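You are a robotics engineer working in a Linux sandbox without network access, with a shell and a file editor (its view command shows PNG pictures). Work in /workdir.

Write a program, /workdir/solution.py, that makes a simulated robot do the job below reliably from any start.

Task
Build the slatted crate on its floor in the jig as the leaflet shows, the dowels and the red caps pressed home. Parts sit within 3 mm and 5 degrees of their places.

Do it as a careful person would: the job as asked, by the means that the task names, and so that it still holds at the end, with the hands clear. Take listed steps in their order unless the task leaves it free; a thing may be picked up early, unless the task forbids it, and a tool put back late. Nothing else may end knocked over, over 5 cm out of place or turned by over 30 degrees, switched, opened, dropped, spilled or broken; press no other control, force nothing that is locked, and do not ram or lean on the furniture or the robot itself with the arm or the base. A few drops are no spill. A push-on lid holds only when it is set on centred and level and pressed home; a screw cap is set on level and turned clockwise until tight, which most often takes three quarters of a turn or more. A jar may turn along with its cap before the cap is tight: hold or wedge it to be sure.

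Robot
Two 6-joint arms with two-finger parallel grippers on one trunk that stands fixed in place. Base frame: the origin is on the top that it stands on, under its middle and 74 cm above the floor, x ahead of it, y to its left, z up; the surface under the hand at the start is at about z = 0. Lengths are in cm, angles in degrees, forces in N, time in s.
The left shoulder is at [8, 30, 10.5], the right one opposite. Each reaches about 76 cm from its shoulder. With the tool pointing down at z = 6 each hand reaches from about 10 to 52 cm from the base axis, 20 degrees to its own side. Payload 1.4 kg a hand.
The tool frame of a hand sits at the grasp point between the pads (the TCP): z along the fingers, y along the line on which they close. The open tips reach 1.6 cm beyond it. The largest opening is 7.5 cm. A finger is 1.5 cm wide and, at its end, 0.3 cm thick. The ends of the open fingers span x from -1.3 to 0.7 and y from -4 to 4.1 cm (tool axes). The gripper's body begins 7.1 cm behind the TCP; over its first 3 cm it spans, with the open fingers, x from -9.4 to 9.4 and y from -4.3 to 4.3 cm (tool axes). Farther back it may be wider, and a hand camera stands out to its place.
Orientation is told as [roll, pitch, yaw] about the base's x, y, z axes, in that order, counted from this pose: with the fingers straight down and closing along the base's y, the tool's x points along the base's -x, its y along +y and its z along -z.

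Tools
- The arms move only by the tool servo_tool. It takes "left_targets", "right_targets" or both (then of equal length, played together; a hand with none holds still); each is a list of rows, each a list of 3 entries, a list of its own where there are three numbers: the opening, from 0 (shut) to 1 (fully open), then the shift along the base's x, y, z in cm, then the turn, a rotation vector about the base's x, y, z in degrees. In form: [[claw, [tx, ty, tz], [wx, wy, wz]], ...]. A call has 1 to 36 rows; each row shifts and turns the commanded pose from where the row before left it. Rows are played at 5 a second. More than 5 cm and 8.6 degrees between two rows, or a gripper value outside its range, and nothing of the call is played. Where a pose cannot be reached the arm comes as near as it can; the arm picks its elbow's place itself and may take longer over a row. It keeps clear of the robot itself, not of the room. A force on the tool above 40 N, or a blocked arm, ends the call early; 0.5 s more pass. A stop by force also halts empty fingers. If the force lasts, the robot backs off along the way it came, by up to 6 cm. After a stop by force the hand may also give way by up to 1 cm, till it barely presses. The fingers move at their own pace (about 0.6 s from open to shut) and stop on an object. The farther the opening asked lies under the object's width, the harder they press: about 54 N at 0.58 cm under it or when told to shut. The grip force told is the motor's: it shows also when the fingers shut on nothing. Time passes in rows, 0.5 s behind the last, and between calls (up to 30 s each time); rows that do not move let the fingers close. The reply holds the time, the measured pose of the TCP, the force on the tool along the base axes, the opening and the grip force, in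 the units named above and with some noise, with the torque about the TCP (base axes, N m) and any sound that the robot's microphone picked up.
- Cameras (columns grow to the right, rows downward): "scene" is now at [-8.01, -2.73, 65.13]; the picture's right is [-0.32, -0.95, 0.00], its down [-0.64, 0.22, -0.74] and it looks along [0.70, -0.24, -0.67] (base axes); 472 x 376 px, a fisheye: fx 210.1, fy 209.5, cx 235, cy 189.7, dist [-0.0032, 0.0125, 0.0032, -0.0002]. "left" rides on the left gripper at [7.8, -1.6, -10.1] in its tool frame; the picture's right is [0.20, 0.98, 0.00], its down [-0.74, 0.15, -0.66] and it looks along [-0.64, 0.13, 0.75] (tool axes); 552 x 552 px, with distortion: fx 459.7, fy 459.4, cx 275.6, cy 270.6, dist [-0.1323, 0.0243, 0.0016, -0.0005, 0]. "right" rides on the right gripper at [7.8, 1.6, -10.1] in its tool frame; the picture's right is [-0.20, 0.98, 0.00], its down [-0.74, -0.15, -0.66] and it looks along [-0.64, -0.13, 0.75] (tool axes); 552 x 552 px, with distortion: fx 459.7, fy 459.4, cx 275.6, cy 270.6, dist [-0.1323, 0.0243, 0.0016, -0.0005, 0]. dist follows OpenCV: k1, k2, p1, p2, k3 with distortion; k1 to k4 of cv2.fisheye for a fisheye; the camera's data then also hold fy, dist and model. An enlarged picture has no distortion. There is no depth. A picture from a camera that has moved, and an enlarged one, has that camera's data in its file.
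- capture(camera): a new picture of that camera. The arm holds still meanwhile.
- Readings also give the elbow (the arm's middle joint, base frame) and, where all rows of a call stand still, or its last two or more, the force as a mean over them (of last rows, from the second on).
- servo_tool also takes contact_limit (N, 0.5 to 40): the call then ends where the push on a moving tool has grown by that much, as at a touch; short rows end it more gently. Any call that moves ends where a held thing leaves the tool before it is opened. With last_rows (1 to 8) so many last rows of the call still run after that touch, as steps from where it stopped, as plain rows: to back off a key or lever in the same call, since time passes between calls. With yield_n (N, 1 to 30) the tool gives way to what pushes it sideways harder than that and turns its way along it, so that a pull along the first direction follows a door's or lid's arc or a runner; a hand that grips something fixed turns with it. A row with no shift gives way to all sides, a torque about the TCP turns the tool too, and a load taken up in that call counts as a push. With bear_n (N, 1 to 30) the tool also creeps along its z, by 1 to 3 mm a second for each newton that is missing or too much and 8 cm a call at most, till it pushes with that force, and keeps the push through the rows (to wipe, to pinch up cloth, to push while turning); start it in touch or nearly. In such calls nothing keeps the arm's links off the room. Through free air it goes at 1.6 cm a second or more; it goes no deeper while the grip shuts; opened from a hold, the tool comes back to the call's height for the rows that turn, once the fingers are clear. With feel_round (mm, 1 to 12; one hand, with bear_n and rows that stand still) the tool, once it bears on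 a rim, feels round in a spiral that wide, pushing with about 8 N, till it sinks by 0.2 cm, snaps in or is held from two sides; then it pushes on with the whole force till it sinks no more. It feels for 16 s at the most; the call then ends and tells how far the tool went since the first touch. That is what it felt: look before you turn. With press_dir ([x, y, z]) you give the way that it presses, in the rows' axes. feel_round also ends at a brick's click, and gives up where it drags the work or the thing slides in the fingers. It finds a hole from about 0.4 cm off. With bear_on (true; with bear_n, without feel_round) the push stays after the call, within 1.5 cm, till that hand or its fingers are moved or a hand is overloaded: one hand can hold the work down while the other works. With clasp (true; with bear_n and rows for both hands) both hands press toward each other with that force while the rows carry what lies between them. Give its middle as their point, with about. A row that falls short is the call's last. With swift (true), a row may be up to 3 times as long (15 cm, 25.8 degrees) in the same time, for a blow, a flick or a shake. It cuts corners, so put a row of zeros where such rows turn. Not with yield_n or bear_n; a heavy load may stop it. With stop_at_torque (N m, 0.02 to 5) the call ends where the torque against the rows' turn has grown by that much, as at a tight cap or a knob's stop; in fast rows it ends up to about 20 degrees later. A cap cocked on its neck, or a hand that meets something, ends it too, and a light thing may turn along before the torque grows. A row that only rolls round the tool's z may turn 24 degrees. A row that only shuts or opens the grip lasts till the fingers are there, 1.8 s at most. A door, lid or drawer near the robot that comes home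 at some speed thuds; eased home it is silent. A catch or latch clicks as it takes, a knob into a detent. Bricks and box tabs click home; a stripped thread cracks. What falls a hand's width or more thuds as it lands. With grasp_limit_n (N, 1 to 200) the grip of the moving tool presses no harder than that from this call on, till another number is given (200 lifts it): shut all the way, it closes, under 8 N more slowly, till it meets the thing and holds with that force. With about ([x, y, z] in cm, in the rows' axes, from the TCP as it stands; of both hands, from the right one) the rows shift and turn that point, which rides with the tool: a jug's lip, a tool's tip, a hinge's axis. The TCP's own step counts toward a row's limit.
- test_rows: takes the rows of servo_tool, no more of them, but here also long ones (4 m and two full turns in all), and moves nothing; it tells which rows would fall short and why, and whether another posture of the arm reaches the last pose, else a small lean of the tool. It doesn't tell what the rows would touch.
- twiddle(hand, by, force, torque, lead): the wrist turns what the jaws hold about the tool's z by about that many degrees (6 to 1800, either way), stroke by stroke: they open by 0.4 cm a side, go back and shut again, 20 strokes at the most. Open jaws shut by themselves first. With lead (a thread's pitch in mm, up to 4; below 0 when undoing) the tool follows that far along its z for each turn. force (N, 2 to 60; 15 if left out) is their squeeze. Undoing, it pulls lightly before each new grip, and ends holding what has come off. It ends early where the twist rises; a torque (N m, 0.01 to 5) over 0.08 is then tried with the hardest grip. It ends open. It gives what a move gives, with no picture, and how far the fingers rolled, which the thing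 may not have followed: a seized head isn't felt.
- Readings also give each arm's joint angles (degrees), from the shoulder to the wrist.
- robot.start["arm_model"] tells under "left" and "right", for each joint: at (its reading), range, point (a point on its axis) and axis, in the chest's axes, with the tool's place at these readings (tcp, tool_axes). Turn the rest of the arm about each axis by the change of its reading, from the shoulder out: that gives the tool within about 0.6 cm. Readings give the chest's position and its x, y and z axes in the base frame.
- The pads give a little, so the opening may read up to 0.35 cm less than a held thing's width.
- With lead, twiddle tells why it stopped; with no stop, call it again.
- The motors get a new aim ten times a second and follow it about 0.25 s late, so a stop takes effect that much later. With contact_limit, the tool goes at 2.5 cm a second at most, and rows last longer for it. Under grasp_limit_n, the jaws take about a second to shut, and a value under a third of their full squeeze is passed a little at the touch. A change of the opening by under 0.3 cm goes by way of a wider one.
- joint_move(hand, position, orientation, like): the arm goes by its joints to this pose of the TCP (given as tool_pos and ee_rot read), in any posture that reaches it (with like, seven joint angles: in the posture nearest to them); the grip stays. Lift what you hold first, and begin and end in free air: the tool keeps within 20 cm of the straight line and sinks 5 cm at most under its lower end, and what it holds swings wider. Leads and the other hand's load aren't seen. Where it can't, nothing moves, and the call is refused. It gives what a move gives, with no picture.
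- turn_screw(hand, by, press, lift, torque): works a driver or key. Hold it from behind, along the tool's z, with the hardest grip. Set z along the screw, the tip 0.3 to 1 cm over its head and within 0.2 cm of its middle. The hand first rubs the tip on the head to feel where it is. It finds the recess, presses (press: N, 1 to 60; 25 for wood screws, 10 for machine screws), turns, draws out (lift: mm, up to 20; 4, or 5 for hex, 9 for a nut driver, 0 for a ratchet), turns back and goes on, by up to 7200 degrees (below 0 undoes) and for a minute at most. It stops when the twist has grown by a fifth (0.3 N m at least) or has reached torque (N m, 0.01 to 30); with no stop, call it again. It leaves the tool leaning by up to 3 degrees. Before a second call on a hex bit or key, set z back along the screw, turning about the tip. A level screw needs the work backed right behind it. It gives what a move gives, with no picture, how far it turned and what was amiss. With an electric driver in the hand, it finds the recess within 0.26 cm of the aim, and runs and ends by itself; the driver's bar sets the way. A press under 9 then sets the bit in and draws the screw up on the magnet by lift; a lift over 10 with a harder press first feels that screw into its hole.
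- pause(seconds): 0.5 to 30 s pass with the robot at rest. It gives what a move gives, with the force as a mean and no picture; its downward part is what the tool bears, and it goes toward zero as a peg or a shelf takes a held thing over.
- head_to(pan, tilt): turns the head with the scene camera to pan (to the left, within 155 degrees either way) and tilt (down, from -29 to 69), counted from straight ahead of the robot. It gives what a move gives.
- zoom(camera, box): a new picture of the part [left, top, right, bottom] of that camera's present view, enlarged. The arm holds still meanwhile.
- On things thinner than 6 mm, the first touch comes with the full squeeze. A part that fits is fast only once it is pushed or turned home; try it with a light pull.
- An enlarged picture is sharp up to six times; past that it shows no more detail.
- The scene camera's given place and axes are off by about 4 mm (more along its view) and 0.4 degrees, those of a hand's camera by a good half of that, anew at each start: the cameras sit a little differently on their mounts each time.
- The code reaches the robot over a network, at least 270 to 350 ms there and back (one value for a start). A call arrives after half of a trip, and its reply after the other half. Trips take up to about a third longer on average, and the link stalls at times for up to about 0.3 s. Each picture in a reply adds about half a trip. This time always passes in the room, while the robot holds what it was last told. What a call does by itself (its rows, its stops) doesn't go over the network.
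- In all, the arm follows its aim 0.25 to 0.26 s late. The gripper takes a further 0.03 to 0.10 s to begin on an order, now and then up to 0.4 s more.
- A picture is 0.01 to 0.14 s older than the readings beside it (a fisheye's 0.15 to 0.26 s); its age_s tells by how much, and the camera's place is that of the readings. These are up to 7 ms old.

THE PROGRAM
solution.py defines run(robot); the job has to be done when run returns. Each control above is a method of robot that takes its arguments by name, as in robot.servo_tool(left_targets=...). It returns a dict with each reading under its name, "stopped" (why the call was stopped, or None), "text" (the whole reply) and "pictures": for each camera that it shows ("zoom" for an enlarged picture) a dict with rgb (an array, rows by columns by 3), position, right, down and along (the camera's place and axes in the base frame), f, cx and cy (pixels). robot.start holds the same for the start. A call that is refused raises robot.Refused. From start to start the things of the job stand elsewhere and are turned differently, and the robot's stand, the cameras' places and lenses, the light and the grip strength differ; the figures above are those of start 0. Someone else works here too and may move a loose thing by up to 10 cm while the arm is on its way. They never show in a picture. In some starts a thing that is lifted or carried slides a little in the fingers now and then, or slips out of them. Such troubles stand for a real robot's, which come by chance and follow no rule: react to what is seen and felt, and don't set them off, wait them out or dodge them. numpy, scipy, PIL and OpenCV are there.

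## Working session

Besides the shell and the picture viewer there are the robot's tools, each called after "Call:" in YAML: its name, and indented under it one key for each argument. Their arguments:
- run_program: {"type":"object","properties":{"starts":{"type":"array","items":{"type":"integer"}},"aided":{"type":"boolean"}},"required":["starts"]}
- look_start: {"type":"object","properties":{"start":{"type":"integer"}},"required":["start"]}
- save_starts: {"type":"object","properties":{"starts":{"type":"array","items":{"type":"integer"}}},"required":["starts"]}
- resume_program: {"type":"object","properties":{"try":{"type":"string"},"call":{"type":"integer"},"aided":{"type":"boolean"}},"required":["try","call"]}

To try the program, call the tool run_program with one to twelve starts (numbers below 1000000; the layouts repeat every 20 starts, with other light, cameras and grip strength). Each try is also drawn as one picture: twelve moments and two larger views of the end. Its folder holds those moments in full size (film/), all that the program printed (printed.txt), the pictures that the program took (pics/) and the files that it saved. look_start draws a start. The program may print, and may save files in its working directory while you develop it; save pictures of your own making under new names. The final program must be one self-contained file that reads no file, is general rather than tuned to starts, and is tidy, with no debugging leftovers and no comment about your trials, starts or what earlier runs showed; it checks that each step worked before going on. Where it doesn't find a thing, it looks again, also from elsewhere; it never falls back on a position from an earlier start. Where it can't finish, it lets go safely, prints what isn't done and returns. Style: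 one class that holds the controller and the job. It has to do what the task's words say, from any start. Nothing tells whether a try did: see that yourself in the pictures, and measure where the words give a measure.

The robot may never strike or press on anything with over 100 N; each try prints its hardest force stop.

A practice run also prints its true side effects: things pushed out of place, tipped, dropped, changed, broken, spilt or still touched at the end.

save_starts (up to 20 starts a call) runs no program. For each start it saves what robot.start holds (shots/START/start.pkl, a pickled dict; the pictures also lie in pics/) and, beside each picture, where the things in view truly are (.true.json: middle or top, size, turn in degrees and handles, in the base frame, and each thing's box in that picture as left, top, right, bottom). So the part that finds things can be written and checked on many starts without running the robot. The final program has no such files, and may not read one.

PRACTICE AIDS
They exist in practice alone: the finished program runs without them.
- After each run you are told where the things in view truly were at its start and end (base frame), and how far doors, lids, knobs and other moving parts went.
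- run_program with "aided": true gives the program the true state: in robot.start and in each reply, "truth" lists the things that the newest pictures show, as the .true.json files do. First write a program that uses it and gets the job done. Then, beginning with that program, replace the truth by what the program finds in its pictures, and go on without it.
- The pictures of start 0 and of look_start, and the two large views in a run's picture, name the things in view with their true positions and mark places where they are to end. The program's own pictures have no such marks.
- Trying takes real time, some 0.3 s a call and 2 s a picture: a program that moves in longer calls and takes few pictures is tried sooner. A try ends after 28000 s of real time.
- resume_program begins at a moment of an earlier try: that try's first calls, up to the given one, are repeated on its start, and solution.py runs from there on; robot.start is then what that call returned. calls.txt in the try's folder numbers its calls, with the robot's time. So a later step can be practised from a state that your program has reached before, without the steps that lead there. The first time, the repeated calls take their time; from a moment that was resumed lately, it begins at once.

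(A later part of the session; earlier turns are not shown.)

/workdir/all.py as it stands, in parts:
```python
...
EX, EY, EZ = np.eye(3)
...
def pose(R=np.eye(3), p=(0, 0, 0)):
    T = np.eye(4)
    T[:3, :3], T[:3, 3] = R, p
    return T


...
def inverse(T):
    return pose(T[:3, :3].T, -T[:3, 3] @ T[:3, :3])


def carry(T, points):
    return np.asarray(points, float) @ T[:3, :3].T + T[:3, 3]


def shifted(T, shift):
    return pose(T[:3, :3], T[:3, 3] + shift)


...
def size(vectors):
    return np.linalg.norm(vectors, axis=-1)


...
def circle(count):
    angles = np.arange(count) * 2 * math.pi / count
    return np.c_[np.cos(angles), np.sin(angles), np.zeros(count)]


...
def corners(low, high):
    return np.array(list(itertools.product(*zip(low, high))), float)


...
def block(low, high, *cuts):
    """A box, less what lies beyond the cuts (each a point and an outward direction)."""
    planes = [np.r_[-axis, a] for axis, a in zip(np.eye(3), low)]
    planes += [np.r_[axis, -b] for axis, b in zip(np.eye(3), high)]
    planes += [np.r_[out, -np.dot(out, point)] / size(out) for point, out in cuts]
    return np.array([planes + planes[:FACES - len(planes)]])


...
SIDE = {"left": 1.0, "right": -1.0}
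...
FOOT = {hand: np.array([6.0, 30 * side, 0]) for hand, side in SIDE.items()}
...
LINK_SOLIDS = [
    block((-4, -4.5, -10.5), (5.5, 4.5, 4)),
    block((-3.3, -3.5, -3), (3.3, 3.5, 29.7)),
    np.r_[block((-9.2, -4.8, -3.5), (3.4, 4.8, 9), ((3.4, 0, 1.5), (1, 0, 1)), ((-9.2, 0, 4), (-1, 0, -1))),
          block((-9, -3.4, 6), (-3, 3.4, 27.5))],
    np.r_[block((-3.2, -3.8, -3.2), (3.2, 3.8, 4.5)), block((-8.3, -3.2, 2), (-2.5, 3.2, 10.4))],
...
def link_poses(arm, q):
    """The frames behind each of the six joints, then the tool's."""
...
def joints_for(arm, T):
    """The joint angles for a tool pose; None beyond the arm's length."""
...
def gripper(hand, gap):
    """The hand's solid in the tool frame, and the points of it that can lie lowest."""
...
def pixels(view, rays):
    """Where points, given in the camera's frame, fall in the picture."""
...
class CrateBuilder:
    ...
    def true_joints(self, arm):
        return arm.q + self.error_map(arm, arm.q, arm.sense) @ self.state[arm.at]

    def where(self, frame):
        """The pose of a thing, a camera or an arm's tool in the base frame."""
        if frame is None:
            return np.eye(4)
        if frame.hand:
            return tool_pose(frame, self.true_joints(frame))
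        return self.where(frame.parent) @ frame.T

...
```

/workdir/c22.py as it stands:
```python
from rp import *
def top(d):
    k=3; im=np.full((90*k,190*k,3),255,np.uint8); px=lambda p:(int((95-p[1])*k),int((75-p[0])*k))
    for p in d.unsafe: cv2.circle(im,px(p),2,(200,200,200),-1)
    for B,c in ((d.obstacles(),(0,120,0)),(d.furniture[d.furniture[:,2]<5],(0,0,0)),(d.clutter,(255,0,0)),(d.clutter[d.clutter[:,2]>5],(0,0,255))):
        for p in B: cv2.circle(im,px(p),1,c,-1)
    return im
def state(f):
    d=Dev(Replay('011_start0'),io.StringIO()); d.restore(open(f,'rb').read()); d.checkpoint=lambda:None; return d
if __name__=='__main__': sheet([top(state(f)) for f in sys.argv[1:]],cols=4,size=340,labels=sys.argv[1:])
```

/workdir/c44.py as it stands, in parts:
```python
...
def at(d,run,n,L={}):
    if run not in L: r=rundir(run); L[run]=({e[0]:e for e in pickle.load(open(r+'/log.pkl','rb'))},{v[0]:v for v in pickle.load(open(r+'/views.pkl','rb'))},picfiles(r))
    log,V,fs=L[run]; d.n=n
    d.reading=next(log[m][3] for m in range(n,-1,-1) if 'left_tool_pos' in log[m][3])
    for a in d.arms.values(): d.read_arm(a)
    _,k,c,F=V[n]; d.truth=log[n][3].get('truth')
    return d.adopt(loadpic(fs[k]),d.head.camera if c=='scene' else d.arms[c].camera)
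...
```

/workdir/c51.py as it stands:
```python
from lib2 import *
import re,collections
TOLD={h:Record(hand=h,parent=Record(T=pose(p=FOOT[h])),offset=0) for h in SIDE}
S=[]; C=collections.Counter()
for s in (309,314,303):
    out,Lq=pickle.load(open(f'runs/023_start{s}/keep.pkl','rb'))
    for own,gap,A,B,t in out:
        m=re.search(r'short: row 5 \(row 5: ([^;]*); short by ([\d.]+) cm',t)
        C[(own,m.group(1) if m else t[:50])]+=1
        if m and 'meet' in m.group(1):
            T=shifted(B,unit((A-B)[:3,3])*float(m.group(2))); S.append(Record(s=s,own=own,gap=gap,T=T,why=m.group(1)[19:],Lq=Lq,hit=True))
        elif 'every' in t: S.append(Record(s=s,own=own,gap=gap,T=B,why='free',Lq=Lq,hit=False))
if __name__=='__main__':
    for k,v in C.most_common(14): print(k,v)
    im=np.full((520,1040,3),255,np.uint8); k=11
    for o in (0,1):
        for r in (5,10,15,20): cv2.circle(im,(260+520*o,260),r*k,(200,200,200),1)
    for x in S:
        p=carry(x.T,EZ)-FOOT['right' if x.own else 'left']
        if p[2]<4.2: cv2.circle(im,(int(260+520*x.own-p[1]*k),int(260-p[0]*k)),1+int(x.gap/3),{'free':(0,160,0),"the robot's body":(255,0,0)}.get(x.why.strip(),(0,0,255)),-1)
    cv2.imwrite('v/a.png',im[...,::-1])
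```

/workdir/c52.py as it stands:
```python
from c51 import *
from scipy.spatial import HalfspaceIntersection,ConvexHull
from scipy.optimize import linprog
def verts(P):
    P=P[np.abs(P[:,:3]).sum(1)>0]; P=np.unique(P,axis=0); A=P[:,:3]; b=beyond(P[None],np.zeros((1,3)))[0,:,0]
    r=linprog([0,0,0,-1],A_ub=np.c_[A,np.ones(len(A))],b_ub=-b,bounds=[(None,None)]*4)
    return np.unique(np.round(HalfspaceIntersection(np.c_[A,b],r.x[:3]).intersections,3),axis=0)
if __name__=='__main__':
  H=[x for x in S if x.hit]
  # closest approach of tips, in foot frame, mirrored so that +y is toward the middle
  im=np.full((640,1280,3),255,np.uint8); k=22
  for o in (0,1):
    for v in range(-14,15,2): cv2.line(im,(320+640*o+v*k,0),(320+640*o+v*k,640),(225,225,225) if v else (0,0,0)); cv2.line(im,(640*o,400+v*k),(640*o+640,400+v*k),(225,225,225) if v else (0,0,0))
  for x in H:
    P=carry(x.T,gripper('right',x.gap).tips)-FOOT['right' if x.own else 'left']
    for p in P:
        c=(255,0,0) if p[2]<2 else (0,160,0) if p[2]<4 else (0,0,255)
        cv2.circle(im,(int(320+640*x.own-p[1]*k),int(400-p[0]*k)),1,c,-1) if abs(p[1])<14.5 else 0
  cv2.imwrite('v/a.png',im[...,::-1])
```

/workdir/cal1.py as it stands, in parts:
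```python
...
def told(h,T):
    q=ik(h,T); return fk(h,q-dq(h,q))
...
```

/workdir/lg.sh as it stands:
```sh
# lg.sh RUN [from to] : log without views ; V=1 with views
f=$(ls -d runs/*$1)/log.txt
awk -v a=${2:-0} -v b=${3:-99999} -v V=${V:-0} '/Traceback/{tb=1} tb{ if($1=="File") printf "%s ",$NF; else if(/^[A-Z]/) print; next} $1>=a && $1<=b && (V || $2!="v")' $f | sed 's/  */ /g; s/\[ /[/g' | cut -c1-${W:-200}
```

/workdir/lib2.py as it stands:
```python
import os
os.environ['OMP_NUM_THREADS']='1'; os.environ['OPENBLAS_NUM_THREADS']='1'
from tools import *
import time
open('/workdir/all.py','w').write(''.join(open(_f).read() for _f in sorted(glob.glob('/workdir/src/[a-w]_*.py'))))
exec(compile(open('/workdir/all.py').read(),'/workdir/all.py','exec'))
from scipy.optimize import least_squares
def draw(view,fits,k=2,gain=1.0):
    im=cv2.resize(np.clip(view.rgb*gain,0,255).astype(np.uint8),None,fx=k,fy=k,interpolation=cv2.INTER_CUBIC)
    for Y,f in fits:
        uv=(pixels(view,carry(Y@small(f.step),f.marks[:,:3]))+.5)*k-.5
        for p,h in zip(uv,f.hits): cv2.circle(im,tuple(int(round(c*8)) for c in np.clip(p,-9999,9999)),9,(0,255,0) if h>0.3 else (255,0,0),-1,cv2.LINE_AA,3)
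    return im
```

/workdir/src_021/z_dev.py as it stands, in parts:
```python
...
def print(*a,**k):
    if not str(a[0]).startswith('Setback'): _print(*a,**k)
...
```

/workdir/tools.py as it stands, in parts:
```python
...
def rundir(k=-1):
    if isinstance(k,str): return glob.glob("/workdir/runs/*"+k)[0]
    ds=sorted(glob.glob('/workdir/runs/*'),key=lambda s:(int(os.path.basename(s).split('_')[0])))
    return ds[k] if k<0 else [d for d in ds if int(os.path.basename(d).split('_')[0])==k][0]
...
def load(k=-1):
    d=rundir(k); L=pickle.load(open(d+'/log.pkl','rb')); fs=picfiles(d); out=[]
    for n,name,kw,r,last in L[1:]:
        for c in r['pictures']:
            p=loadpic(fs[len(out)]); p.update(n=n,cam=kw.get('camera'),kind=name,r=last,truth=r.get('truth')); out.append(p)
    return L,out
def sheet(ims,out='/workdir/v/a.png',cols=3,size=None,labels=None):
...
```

View /workdir/v/a.png

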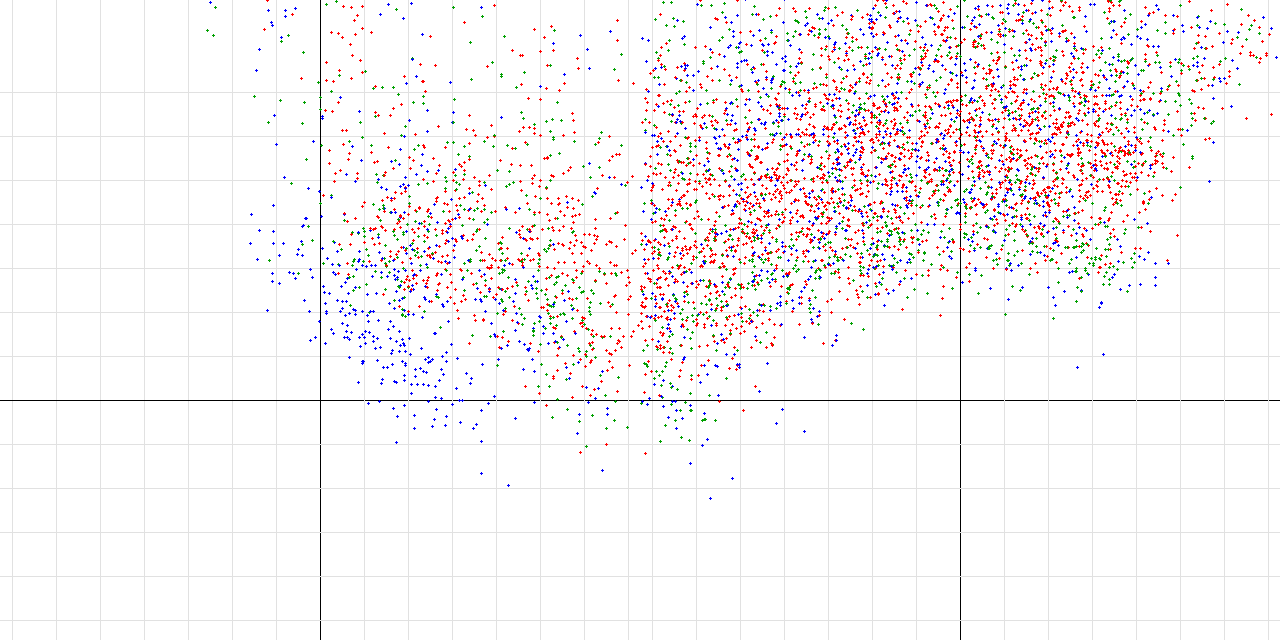

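```bash
cd /workdir; cat > c53.py <<'EOF'
from c52 import *
def surf(P,step=.35):
    V=verts(P); h=ConvexHull(V); o=[]
    for a,b,c in V[h.simplices]:
        n=int(max(size(a-b),size(a-c),size(b-c))/step)+1
        o+=[a+(b-a)*i/n+(c-a)*j/n for i in range(n+1) for j in range(n+1-i)]
    o=np.array(o); _,i=np.unique(np.round(o/.25),axis=0,return_index=True); return np.r_[V,o[i]]
NAMES=['tip','fin','back','tip','fin','back','palm','cyl','strut','cam']
@lru_cache(None)
def hand(gap):
    P=[surf(p) for p in gripper('right',gap).solid]; return KDTree(np.concatenate(P)),np.concatenate([[NAMES[i]]*len(p) for i,p in enumerate(P)])
PL=surf(block((-3.6,-10,0),(3.6,10,2))[0],.5); CO=surf(block((-3.6,-3.6,0),(3.6,3.6,6.5))[0],.5); SH=surf(block((-3.5,-4.5,-4),(5.5,4.5,3.5))[0],.5); UP=surf(LINK_SOLIDS[1][0],.7); FO=np.concatenate([surf(p,.7) for p in LINK_SOLIDS[2]])
def body(x):
    h='right' if x.own else 'left'; L=link_poses(TOLD[h],joints_for(TOLD[h],x.T) if x.own else x.Lq)
    return dict(plate=PL+FOOT[h],col=CO+FOOT[h],sh=carry(L[0],SH),up=carry(L[1],UP),mast=np.r_[circle(40)*5+2*EZ,(np.linspace((0,0,3),(-13,0,60),40)[:,None]+2*circle(12)).reshape(-1,3)])
if __name__=='__main__':
  G=collections.defaultdict(list)
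  for x in S:
    t,n=hand(x.gap); x.D={}
    for k,P in body(x).items():
        d,i=t.query(carry(inverse(x.T),P),distance_upper_bound=9); j=d.argmin(); x.D[k]=(d[j],n[i[j]],t.data[i[j]],P[j]) if d[j]<9 else (9,'-',0,0)
    k=min(x.D,key=lambda k:x.D[k][0]); G[(x.why,x.own,k,x.D[k][1])].append(x.D[k][0])
  for k in sorted(G):
    if len(G[k])>2: print(*k,len(G[k]),np.percentile(G[k],[0,10,50,90,100]).round(1))
  pickle.dump(S,open('v/keepS.pkl','wb'))
EOF
time python c53.py
```

```text
Traceback (most recent call last):
  File "/workdir/c53.py", line 12, in <module>
    PL=surf(block((-3.6,-10,0),(3.6,10,2))[0],.5); CO=surf(block((-3.6,-3.6,0),(3.6,3.6,6.5))[0],.5); SH=surf(block((-3.5,-4.5,-4),(5.5,4.5,3.5))[0],.5); UP=surf(LINK_SOLIDS[1][0],.7); FO=np.concatenate([surf(p,.7) for p in LINK_SOLIDS[2]])
  File "/workdir/c53.py", line 3, in surf
    V=verts(P); h=ConvexHull(V); o=[]
  File "/workdir/c52.py", line 5, in verts
    P=P[np.abs(P[:,:3]).sum(1)>0]; P=np.unique(P,axis=0); A=P[:,:3]; b=beyond(P[None],np.zeros((1,3)))[0,:,0]
                                                                       ~~~~~~^^^^^^^^^^^^^^^^^^^^^^^^^
  File "/workdir/all.py", line 142, in beyond
    return (flat[:, :3] @ points.T + flat[:, 3:]).reshape(len(solid), FACES, len(points))
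           ~~~~~~~~~~~~~~~~~~~~~~~~~~~~~~~~~~~~~~~~~~~~~~^^^^^^^^^^^^^^^^^^^^^^^^^^^^^^^^
ValueError: cannot reshape array of size 6 into shape (1,8,1)

real	0m0.322s
user	0m0.296s
sys	0m0.024s
```

```bash
cd /workdir; sed -i 's/b=beyond(P\[None\],np.zeros((1,3)))\[0,:,0\]/b=P[:,3]/' c52.py; time python c53.py
```

```text
free False sh fin 4 [0.  0.  0.2 0.8 1. ]
free False sh tip 10 [0.  0.  0.1 0.6 0.8]
free True sh back 11 [0.7 1.4 3.2 5.1 5.8]
free True sh fin 19 [0.  0.1 1.  4.7 6.4]
free True sh palm 8 [0.  0.3 1.  2.6 3.4]
free True sh tip 5 [0.7 0.8 3.5 5.  5.2]
free True up cam 11 [0.1 0.1 0.6 2.7 3.2]
free True up palm 3 [1.  1.1 1.6 1.9 1.9]
free True up tip 5 [0.1 0.6 1.6 3.2 3.3]
the other arm False sh back 10 [0.  0.  0.  0.4 0.6]
the other arm False sh cam 10 [0.  0.  0.  0.2 1. ]
the other arm False sh fin 17 [0.  0.  0.  0.1 0.1]
the other arm False sh palm 8 [0.  0.  0.  0.2 0.4]
the other arm False sh tip 29 [0.  0.  0.1 0.7 1.6]
the robot's body False col back 4 [0.8 1.1 2.2 3.  3.1]
the robot's body False col cam 3 [0.  0.  0.  0.1 0.1]
the robot's body False col fin 5 [0.6 0.6 0.7 1.5 1.6]
the robot's body False col tip 18 [0.3 0.5 1.2 3.3 3.5]
the robot's body False mast back 8 [0.2 0.8 1.7 2.4 2.9]
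the robot's body False mast cam 18 [0.2 0.2 1.5 3.3 3.8]
the robot's body False plate back 10 [0.4 0.9 1.7 2.7 3.4]
the robot's body False plate cam 5 [0.1 0.6 2.3 3.3 3.4]
the robot's body False plate fin 11 [0.5 2.1 3.5 4.4 4.8]
the robot's body False plate tip 134 [0.  0.1 1.9 3.1 5.6]
the robot's body False sh back 50 [0.  0.  1.3 2.6 4.1]
the robot's body False sh cam 9 [0.  0.  0.1 1.4 1.4]
the robot's body False sh fin 7 [0.  0.1 0.1 0.6 0.7]
the robot's body False sh palm 26 [0.  0.1 1.4 3.3 4. ]
the robot's body False sh tip 7 [0.  0.1 0.3 2.3 4. ]
the robot's body True col tip 5 [1.1 1.3 2.3 2.5 2.6]
the robot's body True mast back 6 [0.1 0.8 1.7 2.3 2.5]
the robot's body True mast cam 5 [0.6 1.  1.7 3.2 3.8]
the robot's body True mast cyl 6 [1.7 2.2 2.9 4.4 5.4]
the robot's body True mast palm 3 [0.7 1.3 3.7 4.1 4.2]
the robot's body True plate back 23 [0.4 1.8 2.8 4.2 4.6]
the robot's body True plate cam 25 [0.1 0.3 1.2 2.7 3.8]
the robot's body True plate fin 22 [1.1 2.4 3.5 4.6 4.9]
the robot's body True plate palm 18 [0.4 1.3 2.9 4.6 5.1]
the robot's body True plate tip 129 [0.  0.1 2.  3.4 4.3]
the robot's body True sh back 36 [0.  0.1 1.6 2.6 2.7]
the robot's body True sh cam 308 [0.  0.  0.1 1.6 3.5]
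the robot's body True sh cyl 13 [0.  0.  0.1 3.4 3.5]
the robot's body True sh fin 113 [0.  0.  0.6 2.3 2.7]
the robot's body True sh palm 178 [0.  0.  1.1 2.8 4.1]
the robot's body True sh strut 70 [0.  0.  0.1 0.6 3.7]
the robot's body True sh tip 15 [0.  0.1 0.7 2.2 2.9]
the robot's body True up back 19 [0.3 1.1 2.3 2.8 3.1]
the robot's body True up cam 236 [0.  0.  0.1 0.8 2.8]
the robot's body True up fin 58 [0.  0.3 1.1 2.7 3.1]
the robot's body True up palm 229 [0.  0.2 1.8 3.  4.8]
the robot's body True up tip 11 [0.  0.1 1.1 2.2 2.4]
real	1m10.751s
user	1m10.524s
sys	0m0.212s
```

```bash
cd /workdir; cat > c54.py <<'EOF'
from lib2 import *
from scipy.optimize import least_squares
TOLD={h:Record(hand=h,parent=Record(T=pose(p=FOOT[h])),offset=0) for h in SIDE}
S=pickle.load(open('v/keepS.pkl','rb')); np.set_printoptions(precision=2,suppress=True,linewidth=200)
X=[x for x in S if x.why=="the robot's body" and not x.own and x.D['mast'][0]>6]
T=np.array([shifted(x.T,-FOOT['left']) for x in X]); G=np.array([x.gap for x in X]); print(len(X))
def sdbox(P,c,h): d=np.abs(P-c)-h; return size(np.maximum(d,0))+np.minimum(d.max(-1),0)
def f(p,n):
    B=p[5:].reshape(-1,4); P=np.einsum('nij,kj->nki',T[:,:3,:3],B[:,:3])+T[:,None,:3,3]
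    return (sdbox(P,np.array([p[0],p[1],0]),p[2:5])-B[:,3]).min(1)
rng=np.random.default_rng(0)
for n in (1,2,3,4,6):
    best=None
    for k in range(12):
        p0=np.r_[0,0,3.6,10,rng.uniform(2,8),np.c_[rng.uniform(-7,0,n),rng.uniform(-1,1,n),rng.uniform(-12,0,n),rng.uniform(2,6,n)].ravel()]
        r=least_squares(f,p0,args=(n,),loss='soft_l1',f_scale=.2,max_nfev=100)
        if best is None or r.cost<best.cost: best=r
    print(n,np.percentile(best.fun,[1,10,50,90,99]),best.x[:5],*best.x[5:].reshape(-1,4),[round(np.median(best.fun[G==g]),2) for g in np.unique(G)])
EOF
time python c54.py
```

```text
259
1 [-1.59 -1.01 -0.03  1.95  4.38] [ -7472.01    276.74   3339.37  -1148.93 -26887.39] [   -0.85     0.35    -3.92 27248.91] [np.float64(-0.44), np.float64(-0.23), np.float64(-0.03), np.float64(-0.02), np.float64(0.86)]
2 [-1.45 -0.9  -0.02  1.17  2.86] [-3206.71  1190.01  3221.52  1210.85    16.62] [ -1.33   0.31 -12.63  -3.38] [-0.77  3.27 -0.49 -8.77] [np.float64(0.19), np.float64(-0.11), np.float64(-0.03), np.float64(-0.08), np.float64(0.06)]
3 [-0.95 -0.65  0.    0.76  2.56] [ 7.8  58.09 16.67 77.4   4.53] [ -5.56  -0.09 -13.37   6.4 ] [ 1.24  1.91  6.71 -3.57] [ 0.13  0.7   1.66 -2.87] [np.float64(-0.18), np.float64(0.04), np.float64(-0.05), np.float64(0.09), np.float64(0.06)]
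4 [-1.47 -0.83 -0.02  0.85  2.07] [ 0.91 -0.23 10.77 17.67 13.88] [ -0.94   0.91 -13.21  -0.63] [-8.66  3.68 -7.19 -5.98] [-0.87  3.61 -1.23 -5.64] [-2.74 -3.38 -4.47 -4.54] [np.float64(0.13), np.float64(-0.08), np.float64(-0.06), np.float64(-0.02), np.float64(0.0)]
6 [-1.7  -0.62 -0.01  0.64  1.21] [ 0.01 67.54  1.95 76.18  4.92] [-0.62 -4.14  0.14  3.28] [-0.6   3.72 -0.84  4.05] [-4.02 -4.47 -8.12  7.22] [-7.41  4.17 -7.22  5.12] [  0.23   2.82 -19.05  13.28] [-1.08  0.63 -4.85  2.06] [np.float64(0.08), np.float64(0.02), np.float64(-0.03), np.float64(-0.01), np.float64(0.13)]
real	0m10.982s
user	0m10.894s
sys	0m0.064s
```

```bash
cd /workdir
cat c44.py; V=1 W=100 sh lg.sh 021_start301 1062 1175 | grep " v "; V=1 W=100 sh lg.sh 022_start303 1015 1130 | grep " v " | grep -v "f0:.*h"; ls runs/022_start303/state1*
```

```text
from c22 import *
def at(d,run,n,L={}):
    if run not in L: r=rundir(run); L[run]=({e[0]:e for e in pickle.load(open(r+'/log.pkl','rb'))},{v[0]:v for v in pickle.load(open(r+'/views.pkl','rb'))},picfiles(r))
    log,V,fs=L[run]; d.n=n
    d.reading=next(log[m][3] for m in range(n,-1,-1) if 'left_tool_pos' in log[m][3])
    for a in d.arms.values(): d.read_arm(a)
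    _,k,c,F=V[n]; d.truth=log[n][3].get('truth')
    return d.adopt(loadpic(fs[k]),d.head.camera if c=='scene' else d.arms[c].camera)
def loc(run,st,kind,ns):
    d=state(rundir(run)+f'/state{st}.pkl'); d.out=sys.stdout
    for a in d.arms.values():
        if a.load: d.attach(a.load,None,d.where(a.load),0,0); a.load.missed=LOST; a.load=None
    t=[t for t in d.things if t.missed>=LOST][0]; last=d.where(t); d.forget(t); centre=last[:3,3]*[1,1,0]; views=[]
    cov=KDTree(np.r_[d.unsafe[:,:2],d.clutter[:,:2]])
    for n in ns:
        views.append(CrateBuilder.study(d,at(d,run,n))); t0=time.time(); G=d.guess_poses(kind,centre,18,views,cov)
        d.say('guesses',[(g[0][:3,3],len(g)) for g in G],round(time.time()-t0,1))
        if len(views)>1 and d.enter_best(kind,sum(G,[last]),views): d.say('OK',d.things[-1].T[:3,3],d.things[-1].T[2,:3]*57,[x['centre'] for x in d.truth if KIND.get(x['name'])==kind],round(time.time()-t0,1)); break
if __name__=='__main__':
    loc('018_start205',782,'long',[785,797,807]); loc('018_start218',492,'long',[498,501])
1065 v 1065 r | c6[0,-1,-1] c7[-2,-1,-1] c8[0,-1,0] d20[-1,0,-1]
1067 v 1067 r | c6[0,-1,-1] c7[-2,-1,-1] c8[0,-1,0] d20[-1,0,-1]
1168 v 1168 r | c6[0,-1,-1] c7[-2,-1,-1] c8[0,-1,0] d20[-1,0,-1]
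1170 v 1170 r | c6[0,-1,-1] c7[-2,-1,-1] c8[0,-1,0] d20[-1,0,-1]
1175 v 1175 s c7:12X15 | c6[0,-1,-1] c7[-2,-1,-1] c8[0,-1,0] c14[-1,0,-1]
1017 v 1017 l | c9[-1,-2,-1] d18[0,-1,-1] d19[0,-2,0] d20[-1,-1,0]
1019 v 1019 l | c9[-1,-2,-1] d18[0,-1,-1] d19[0,-2,0] d20[-1,-1,0]
1029 v 1029 r | c9[-1,-2,-1] d18[0,-1,-1] d19[0,-2,0] d20[-1,-1,0]
1036 v 1036 r c10:70 s3:64 l7:53 l12:49 g15:62 h16:55 d20:66 | c9[-1,-2,-1] d18[0,-1,-1] d19[0,-2,0]
1037 v 1037 l | c9[-1,-2,-1] d18[0,-1,-1] d19[0,-2,0] d20[-1,-1,0]
1042 v 1042 r c10:62 s3:56 l7:51 l12:53 g15:63 h16:52 | c9[-1,-2,-1] d18[0,-1,-1] d19[0,-2,0] d20[-1
1043 v 1043 l | c9[-1,-2,-1] d18[0,-1,-1] d19[0,-2,0] d20[-1,-1,0]
1051 v 1051 r c10:72 s3:57 l7:53 l12:50 g15:54 h16:54 | c9[-1,-2,-1] d18[0,-1,-1] d19[0,-2,0] d20[0,
1052 v 1052 r c10:74 s3:59 l7:53 l12:52 g15:52 h16:53 | c9[-1,-2,-1] d18[0,-1,-1] d19[-1,-2,0] d20[0
1053 v 1053 l | c9[-1,-2,-1] d18[0,-1,-1] d19[-1,-2,0] d20[0,-1,0]
1059 v 1059 l | c9[-1,-2,-1] d18[0,-1,-1] d19[0,-2,0] d20[0,-1,0]
1060 v 1060 r s3:68 l7:51 g15:42X14 h16:56 | c9[-1,-2,-1] d18[0,-1,-1] d19[0,-2,0] d20[0,-1,0]
1064 v 1064 l s3:74 g5:56 l6:52 l7:66 c9:39X26 l12:70 g15:57 h16:64 | c9[-1,-2,-1] d18[0,-1,-1] d19[
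1066 v 1066 l | c9[-1,-2,-1] d18[0,-1,-1] d19[0,-2,0] d20[0,-1,0]
1076 v 1076 l c10:73 s3:70 g5:52 l6:50 l7:37X19 s8:53 l11:53 l12:71 g15:53 h16:64 | c9[-1,-1,-1] d18
1077 v 1077 s f0:61 g5:55 l6:61 l7:73 l11:68 l12:76 g15:61 | c9[-1,-1,-1] d18[0,-1,-1] d19[-1,-1,0] 
1082 v 1082 l s3:63 l6:49 l7:64 c9:38X26 l12:67 g15:57 h16:62 | c9[-1,-1,-1] d18[0,-1,-1] d19[0,-1,0
1096 v 1096 r f0:34X20 | c9[-1,-1,-1] d18[0,-1,-1] d19[0,-1,0] d20[-1,-2,0]
1119 v 1119 l | c9[-1,-1,-1] d18[0,-1,-1] d19[0,-1,0] d20[-1,-2,0]
1121 v 1121 l | c9[-1,-1,-1] d18[0,-1,-1] d19[0,-1,0] d20[-1,-2,0]
runs/022_start303/state1008.pkl
runs/022_start303/state1021.pkl
runs/022_start303/state1082.pkl
runs/022_start303/state1097.pkl
runs/022_start303/state1123.pkl
runs/022_start303/state1124.pkl
runs/022_start303/state1130.pkl
runs/022_start303/state1155.pkl
runs/022_start303/state1185.pkl
runs/022_start303/state1203.pkl
runs/022_start303/state1233.pkl
runs/022_start303/state1255.pkl
runs/022_start303/state155.pkl
```

```bash
cd /workdir; cat > c55.py <<'EOF'
from c44 import *
def wire(im,v,T,lo,hi,c):
    C=corners(lo,hi)
    for a,b in itertools.combinations(C,2):
        if (a!=b).sum()==1:
            P=carry(inverse(v.T)@T,np.linspace(a,b,12)); P=P[P[:,2]>2]
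            if len(P)>1 and np.abs(P[:,:2]/P[:,2:]).max()<1.3: cv2.polylines(im,[np.int32(pixels(v,P)*8)],False,c,1,cv2.LINE_AA,3)
def show(L,B,raw=False):
    ims=[]
    for run,st,n in L:
        d=state(rundir(run)+f'/state{st}.pkl'); v=at(d,run,n); im=np.ascontiguousarray((255*(v.rgb/255)**.5).astype(np.uint8))
        for a in d.arms.values():
            K=link_poses(a,d.true_joints(a))
            for k,lo,hi,c in B: wire(im,v,a.parent.T if k<0 else K[k],lo,hi,c)
        ims.append(im)
    sheet(ims,cols=3,size=500,labels=[str(l[2]) for l in L])
if __name__=='__main__':
  show([('021_start301',1068,1065),('021_start301',1128,1168),('022_start303',1008,1017),('022_start303',1097,1119),('022_start303',1021,1037),('021_start301',1128,1175)],[(-1,(-3.6,-10,0),(3.6,10,2),(255,255,0)),(-1,(-3.6,-3.6,2),(3.6,3.6,6.5),(0,255,0))])
EOF
python c55.py
```

```text
(no output)
```

View /workdir/v/a.png

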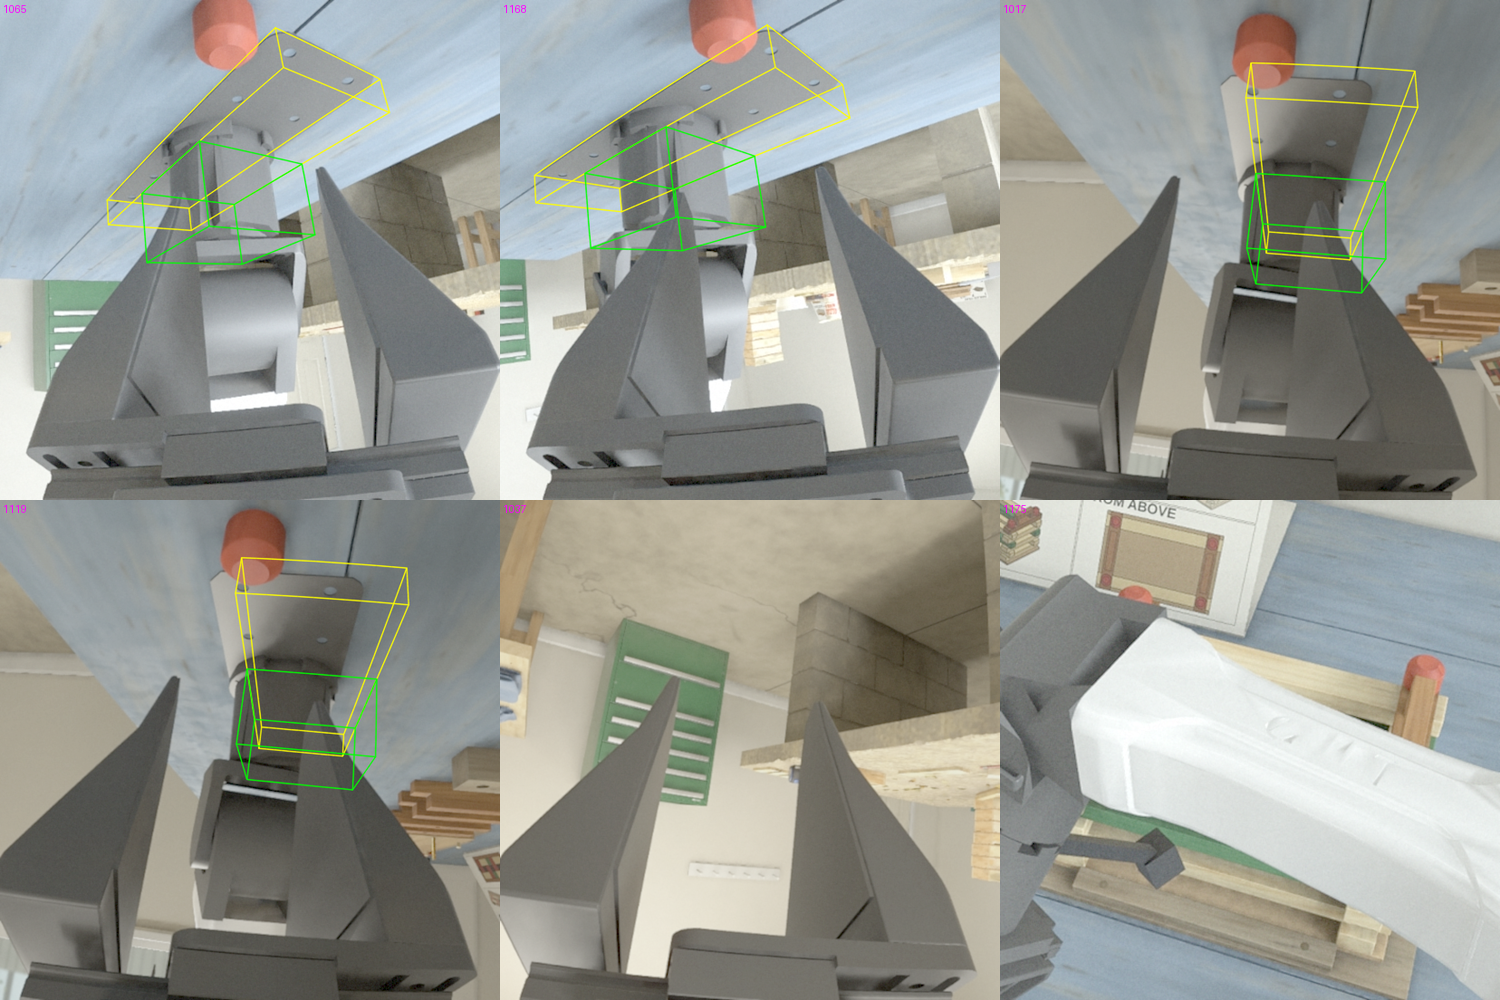

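```bash
cd /workdir; python - <<'EOF'
s=open('c55.py').read()
s=s.replace("K=link_poses(a,d.true_joints(a))","K=link_poses(a.told,joints_for(a.told,d.where(a)))").replace("a.parent.T if","a.told.parent.T if")
s=s[:s.index("if __name__")]+'''if __name__=='__main__':
  show([('021_start301',1068,1065),('022_start303',1097,1119),('021_start301',1128,1175)],[(-1,(-3.6,-10,0),(3.6,10,.25),(255,255,0)),(0,(-3.3,-4,-3.8),(4.9,4,2.9),(0,255,0)),(2,(-9, -3.4, 6), (-3, 3.4, 27.5),(0,0,255)),(6,(-9.7, -4.5, -9.2), (0.8, 4.5, -6.3),(0,255,255))])
'''
open('c55.py','w').write(s)
EOF
python c55.py
```

```text
(no output)
```

View /workdir/v/a.png

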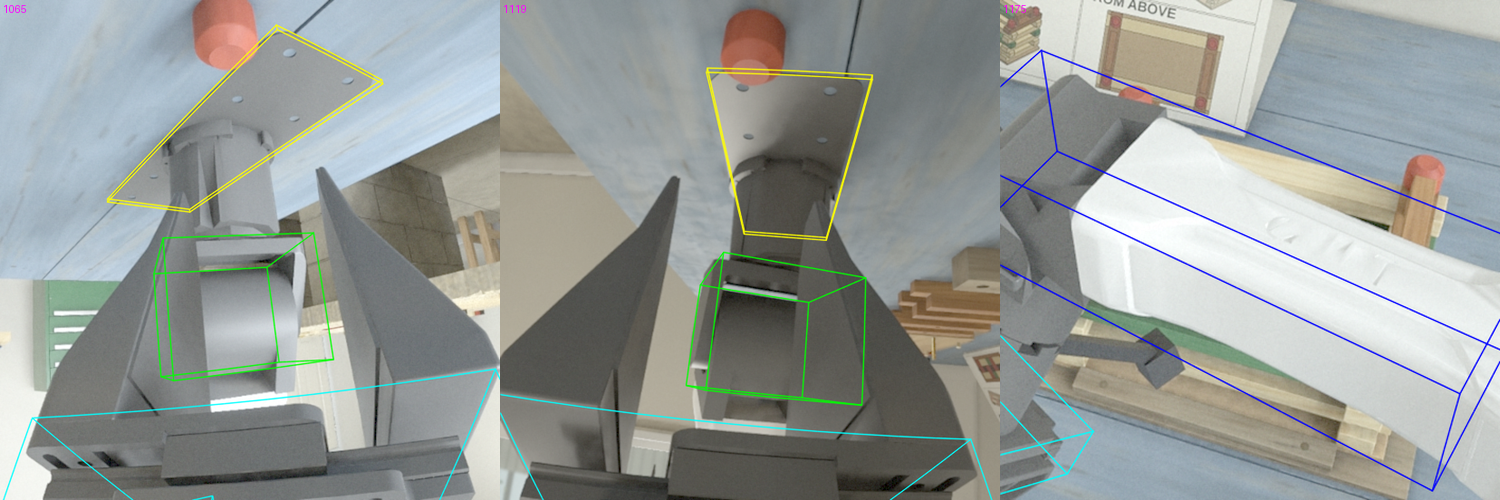

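```bash
cd /workdir; sed -i 's/V || \$2!="v")/V || $2!="v") \&\& !(\/stops so far\/ \&\& NF<12)/' lg.sh; W=400 sh lg.sh 022_start304 70 135 | sed 's/(the readings.*measured one//' | cut -c1-220; W=400 sh lg.sh 022_start319 70 160 | sed 's/(the readings.*measured one//' | cut -c1-220
```

```text
78 fit [('dowel', [0], -1.6)] === t 155.1 real 262
78 pick left dowel [18.8 -15.8 0.6] cost 1.2 gap 4.4 at [0. 0. 8.2] pitch/roll [19.6 -0.3] q [73. 41. 58. 62. 89. -1.]
96 ! ['stops so far: 1, the hardest at 40 N', 'stopped in row 36 (right hand): the force on the tool passed its limit at 40 N ']
96 SETBACK the right arm stopped (stopped in row 36 (right hand): the force on the tool passed its limit at 40 N ) @ fit deliver bring post go_along follow play
97 fit [('dowel', [0], -1.6)] === t 212.4 real 337
100 ! ['stops so far: 2, the hardest at 46 N', 'stopped in row 6 (right hand): the force on the tool passed its limit at 46 N ']
100 SETBACK the right arm stopped (stopped in row 6 (right hand): the force on the tool passed its limit at 46 N ) @ fit deliver bring post go_along follow play
101 fit [('dowel', [0], -1.6)] === t 219.2 real 350
104 ! ['stops so far: 3, the hardest at 46 N', 'stopped in row 7 (right hand): the force on the tool passed its limit at 40 N ']
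104 SETBACK the right arm stopped (stopped in row 7 (right hand): the force on the tool passed its limit at 40 N ) @ fit deliver bring post go_along follow play
105 fit [('dowel', [0], -1.6)] === t 227.3 real 364
108 ! ['stops so far: 4, the hardest at 46 N', 'stopped in row 7 (right hand): the force on the tool passed its limit at 40 N ']
108 SETBACK the right arm stopped (stopped in row 7 (right hand): the force on the tool passed its limit at 40 N ) @ fit deliver bring post go_along follow play
109 fit [('dowel', [0], -1.6)] === t 236.2 real 378
115 insert left
118 settled [-0.2 0.1 0.1]
121 line_up [-0.4 0. -0. ] [-0.4 0.1 -0. ]
122 feed [0.2 0.1 -0.1] [-3.8, -0.4, 1.8]
123 entered 0 [0.5 0.4 -4.7]
125 press 12 False 0.67 [-0.4 -0.1 -1.3] [2.5, -0.4, 9.3]
126 press 17 False 0.67 [-0.4 -0.1 -2.7] [1.0, -0.5, 14.5]
127 press 21 False 0.67 [-0.8 -0.8 -5.4] [-0.6, 0.1, 14.1]
128 ! ['heard: snap', 'stops so far: 4, the hardest at 46 N']
128 press 25 True 0.67 [-0.5 -1.7 -8.1] [0.2, 1.0, 18.5]
132 upright [2. 1.1]
80 fit [('dowel', [0], -1.6)] === t 149.7 real 253
80 pick left dowel [23.8 -10.7 0.6] cost 0.3 gap 3.5999999999999996 at [0. 0. 8.2] pitch/roll [9. -0.3] q [67. 42. 55. 75. 90. 8.]
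102 ! ['stops so far: 1, the hardest at 42 N', 'stopped in row 5 (right hand): the force on the tool passed its limit at 42 N ']
102 SETBACK the right arm stopped (stopped in row 5 (right hand): the force on the tool passed its limit at 42 N ) @ fit deliver bring post go_along follow play
103 fit [('dowel', [0], -1.6)] === t 210.9 real 331
106 ! ['stops so far: 2, the hardest at 47 N', 'stopped in row 7 (right hand): the force on the tool passed its limit at 47 N ']
106 SETBACK the right arm stopped (stopped in row 7 (right hand): the force on the tool passed its limit at 47 N ) @ fit deliver bring post go_along follow play
107 fit [('dowel', [0], -1.6)] === t 217.7 real 342
110 ! ['stops so far: 3, the hardest at 47 N', 'stopped in row 7 (right hand): the force on the tool passed its limit at 43 N ']
110 SETBACK the right arm stopped (stopped in row 7 (right hand): the force on the tool passed its limit at 43 N ) @ fit deliver bring post go_along follow play
111 fit [('dowel', [0], -1.6)] === t 225.2 real 355
114 ! ['stops so far: 4, the hardest at 47 N', 'stopped in row 9 (right hand): the force on the tool passed its limit at 40 N ']
114 SETBACK the right arm stopped (stopped in row 9 (right hand): the force on the tool passed its limit at 40 N ) @ fit deliver bring post go_along follow play
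115 fit [('dowel', [0], -1.6)] === t 234.1 real 371
121 insert left
127 settled [-0.4 -0.2 -0.5]
130 line_up [-0.5 -0.4 -0.7] [-0. -0.5 0. ]
132 feed [0.3 -0.1 0.3] [-5.7, -1.8, -1.6]
133 entered 0 [0.4 0.1 -4. ]
135 press 12 False 0.74 [-0.2 0.2 -1.5] [-3.7, -1.8, 6.3]
136 press 17 False 0.74 [-0.2 0. -3.6] [1.8, 0.1, 16.1]
137 press 21 False 0.74 [-0.1 -0.2 -6.5] [0.6, -1.0, 15.2]
138 ! ['heard: snap', 'stops so far: 4, the hardest at 47 N']
138 press 25 True 0.74 [-0.4 0.1 -9.3] [-1.4, -0.1, 19.9]
142 upright [2. 1.]
150 home 0 [np.float64(0.63), np.float64(0.72), np.float64(0.66)] [-0.3 -0. -0.4] [0.1 0.1 -0.4]
150 fit [('dowel', [2], -1.6)] === t 277.2 real 456
150 pick left dowel [28.8 -10.7 0.6] cost 0.8 gap 4.4 at [0. -0. 8.2] pitch/roll [13.9 -0.7] q [62. 42. 55. 70. 90. 2.]
152 ! ["right hand out of reach, approached as far as the arm can: row 2 (row 2: the arm can't take that pose from this posture; short by 1.1 cm and 2.0 degrees)", 'stops so far: 4, the hardest at 47 N']
153 SETBACK the right arm stopped (out of reach) @ fit deliver fetch pick make_way park travel go_along follow play
153 fit [('dowel', [2], -1.6)] === t 289.3 real 464
153 pick left dowel [28.8 -10.7 0.6] cost 0.9 gap 4.4 at [0. -0. 8.2] pitch/roll [13.7 -0.4] q [62. 42. 55. 70. 86. -12.]
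```

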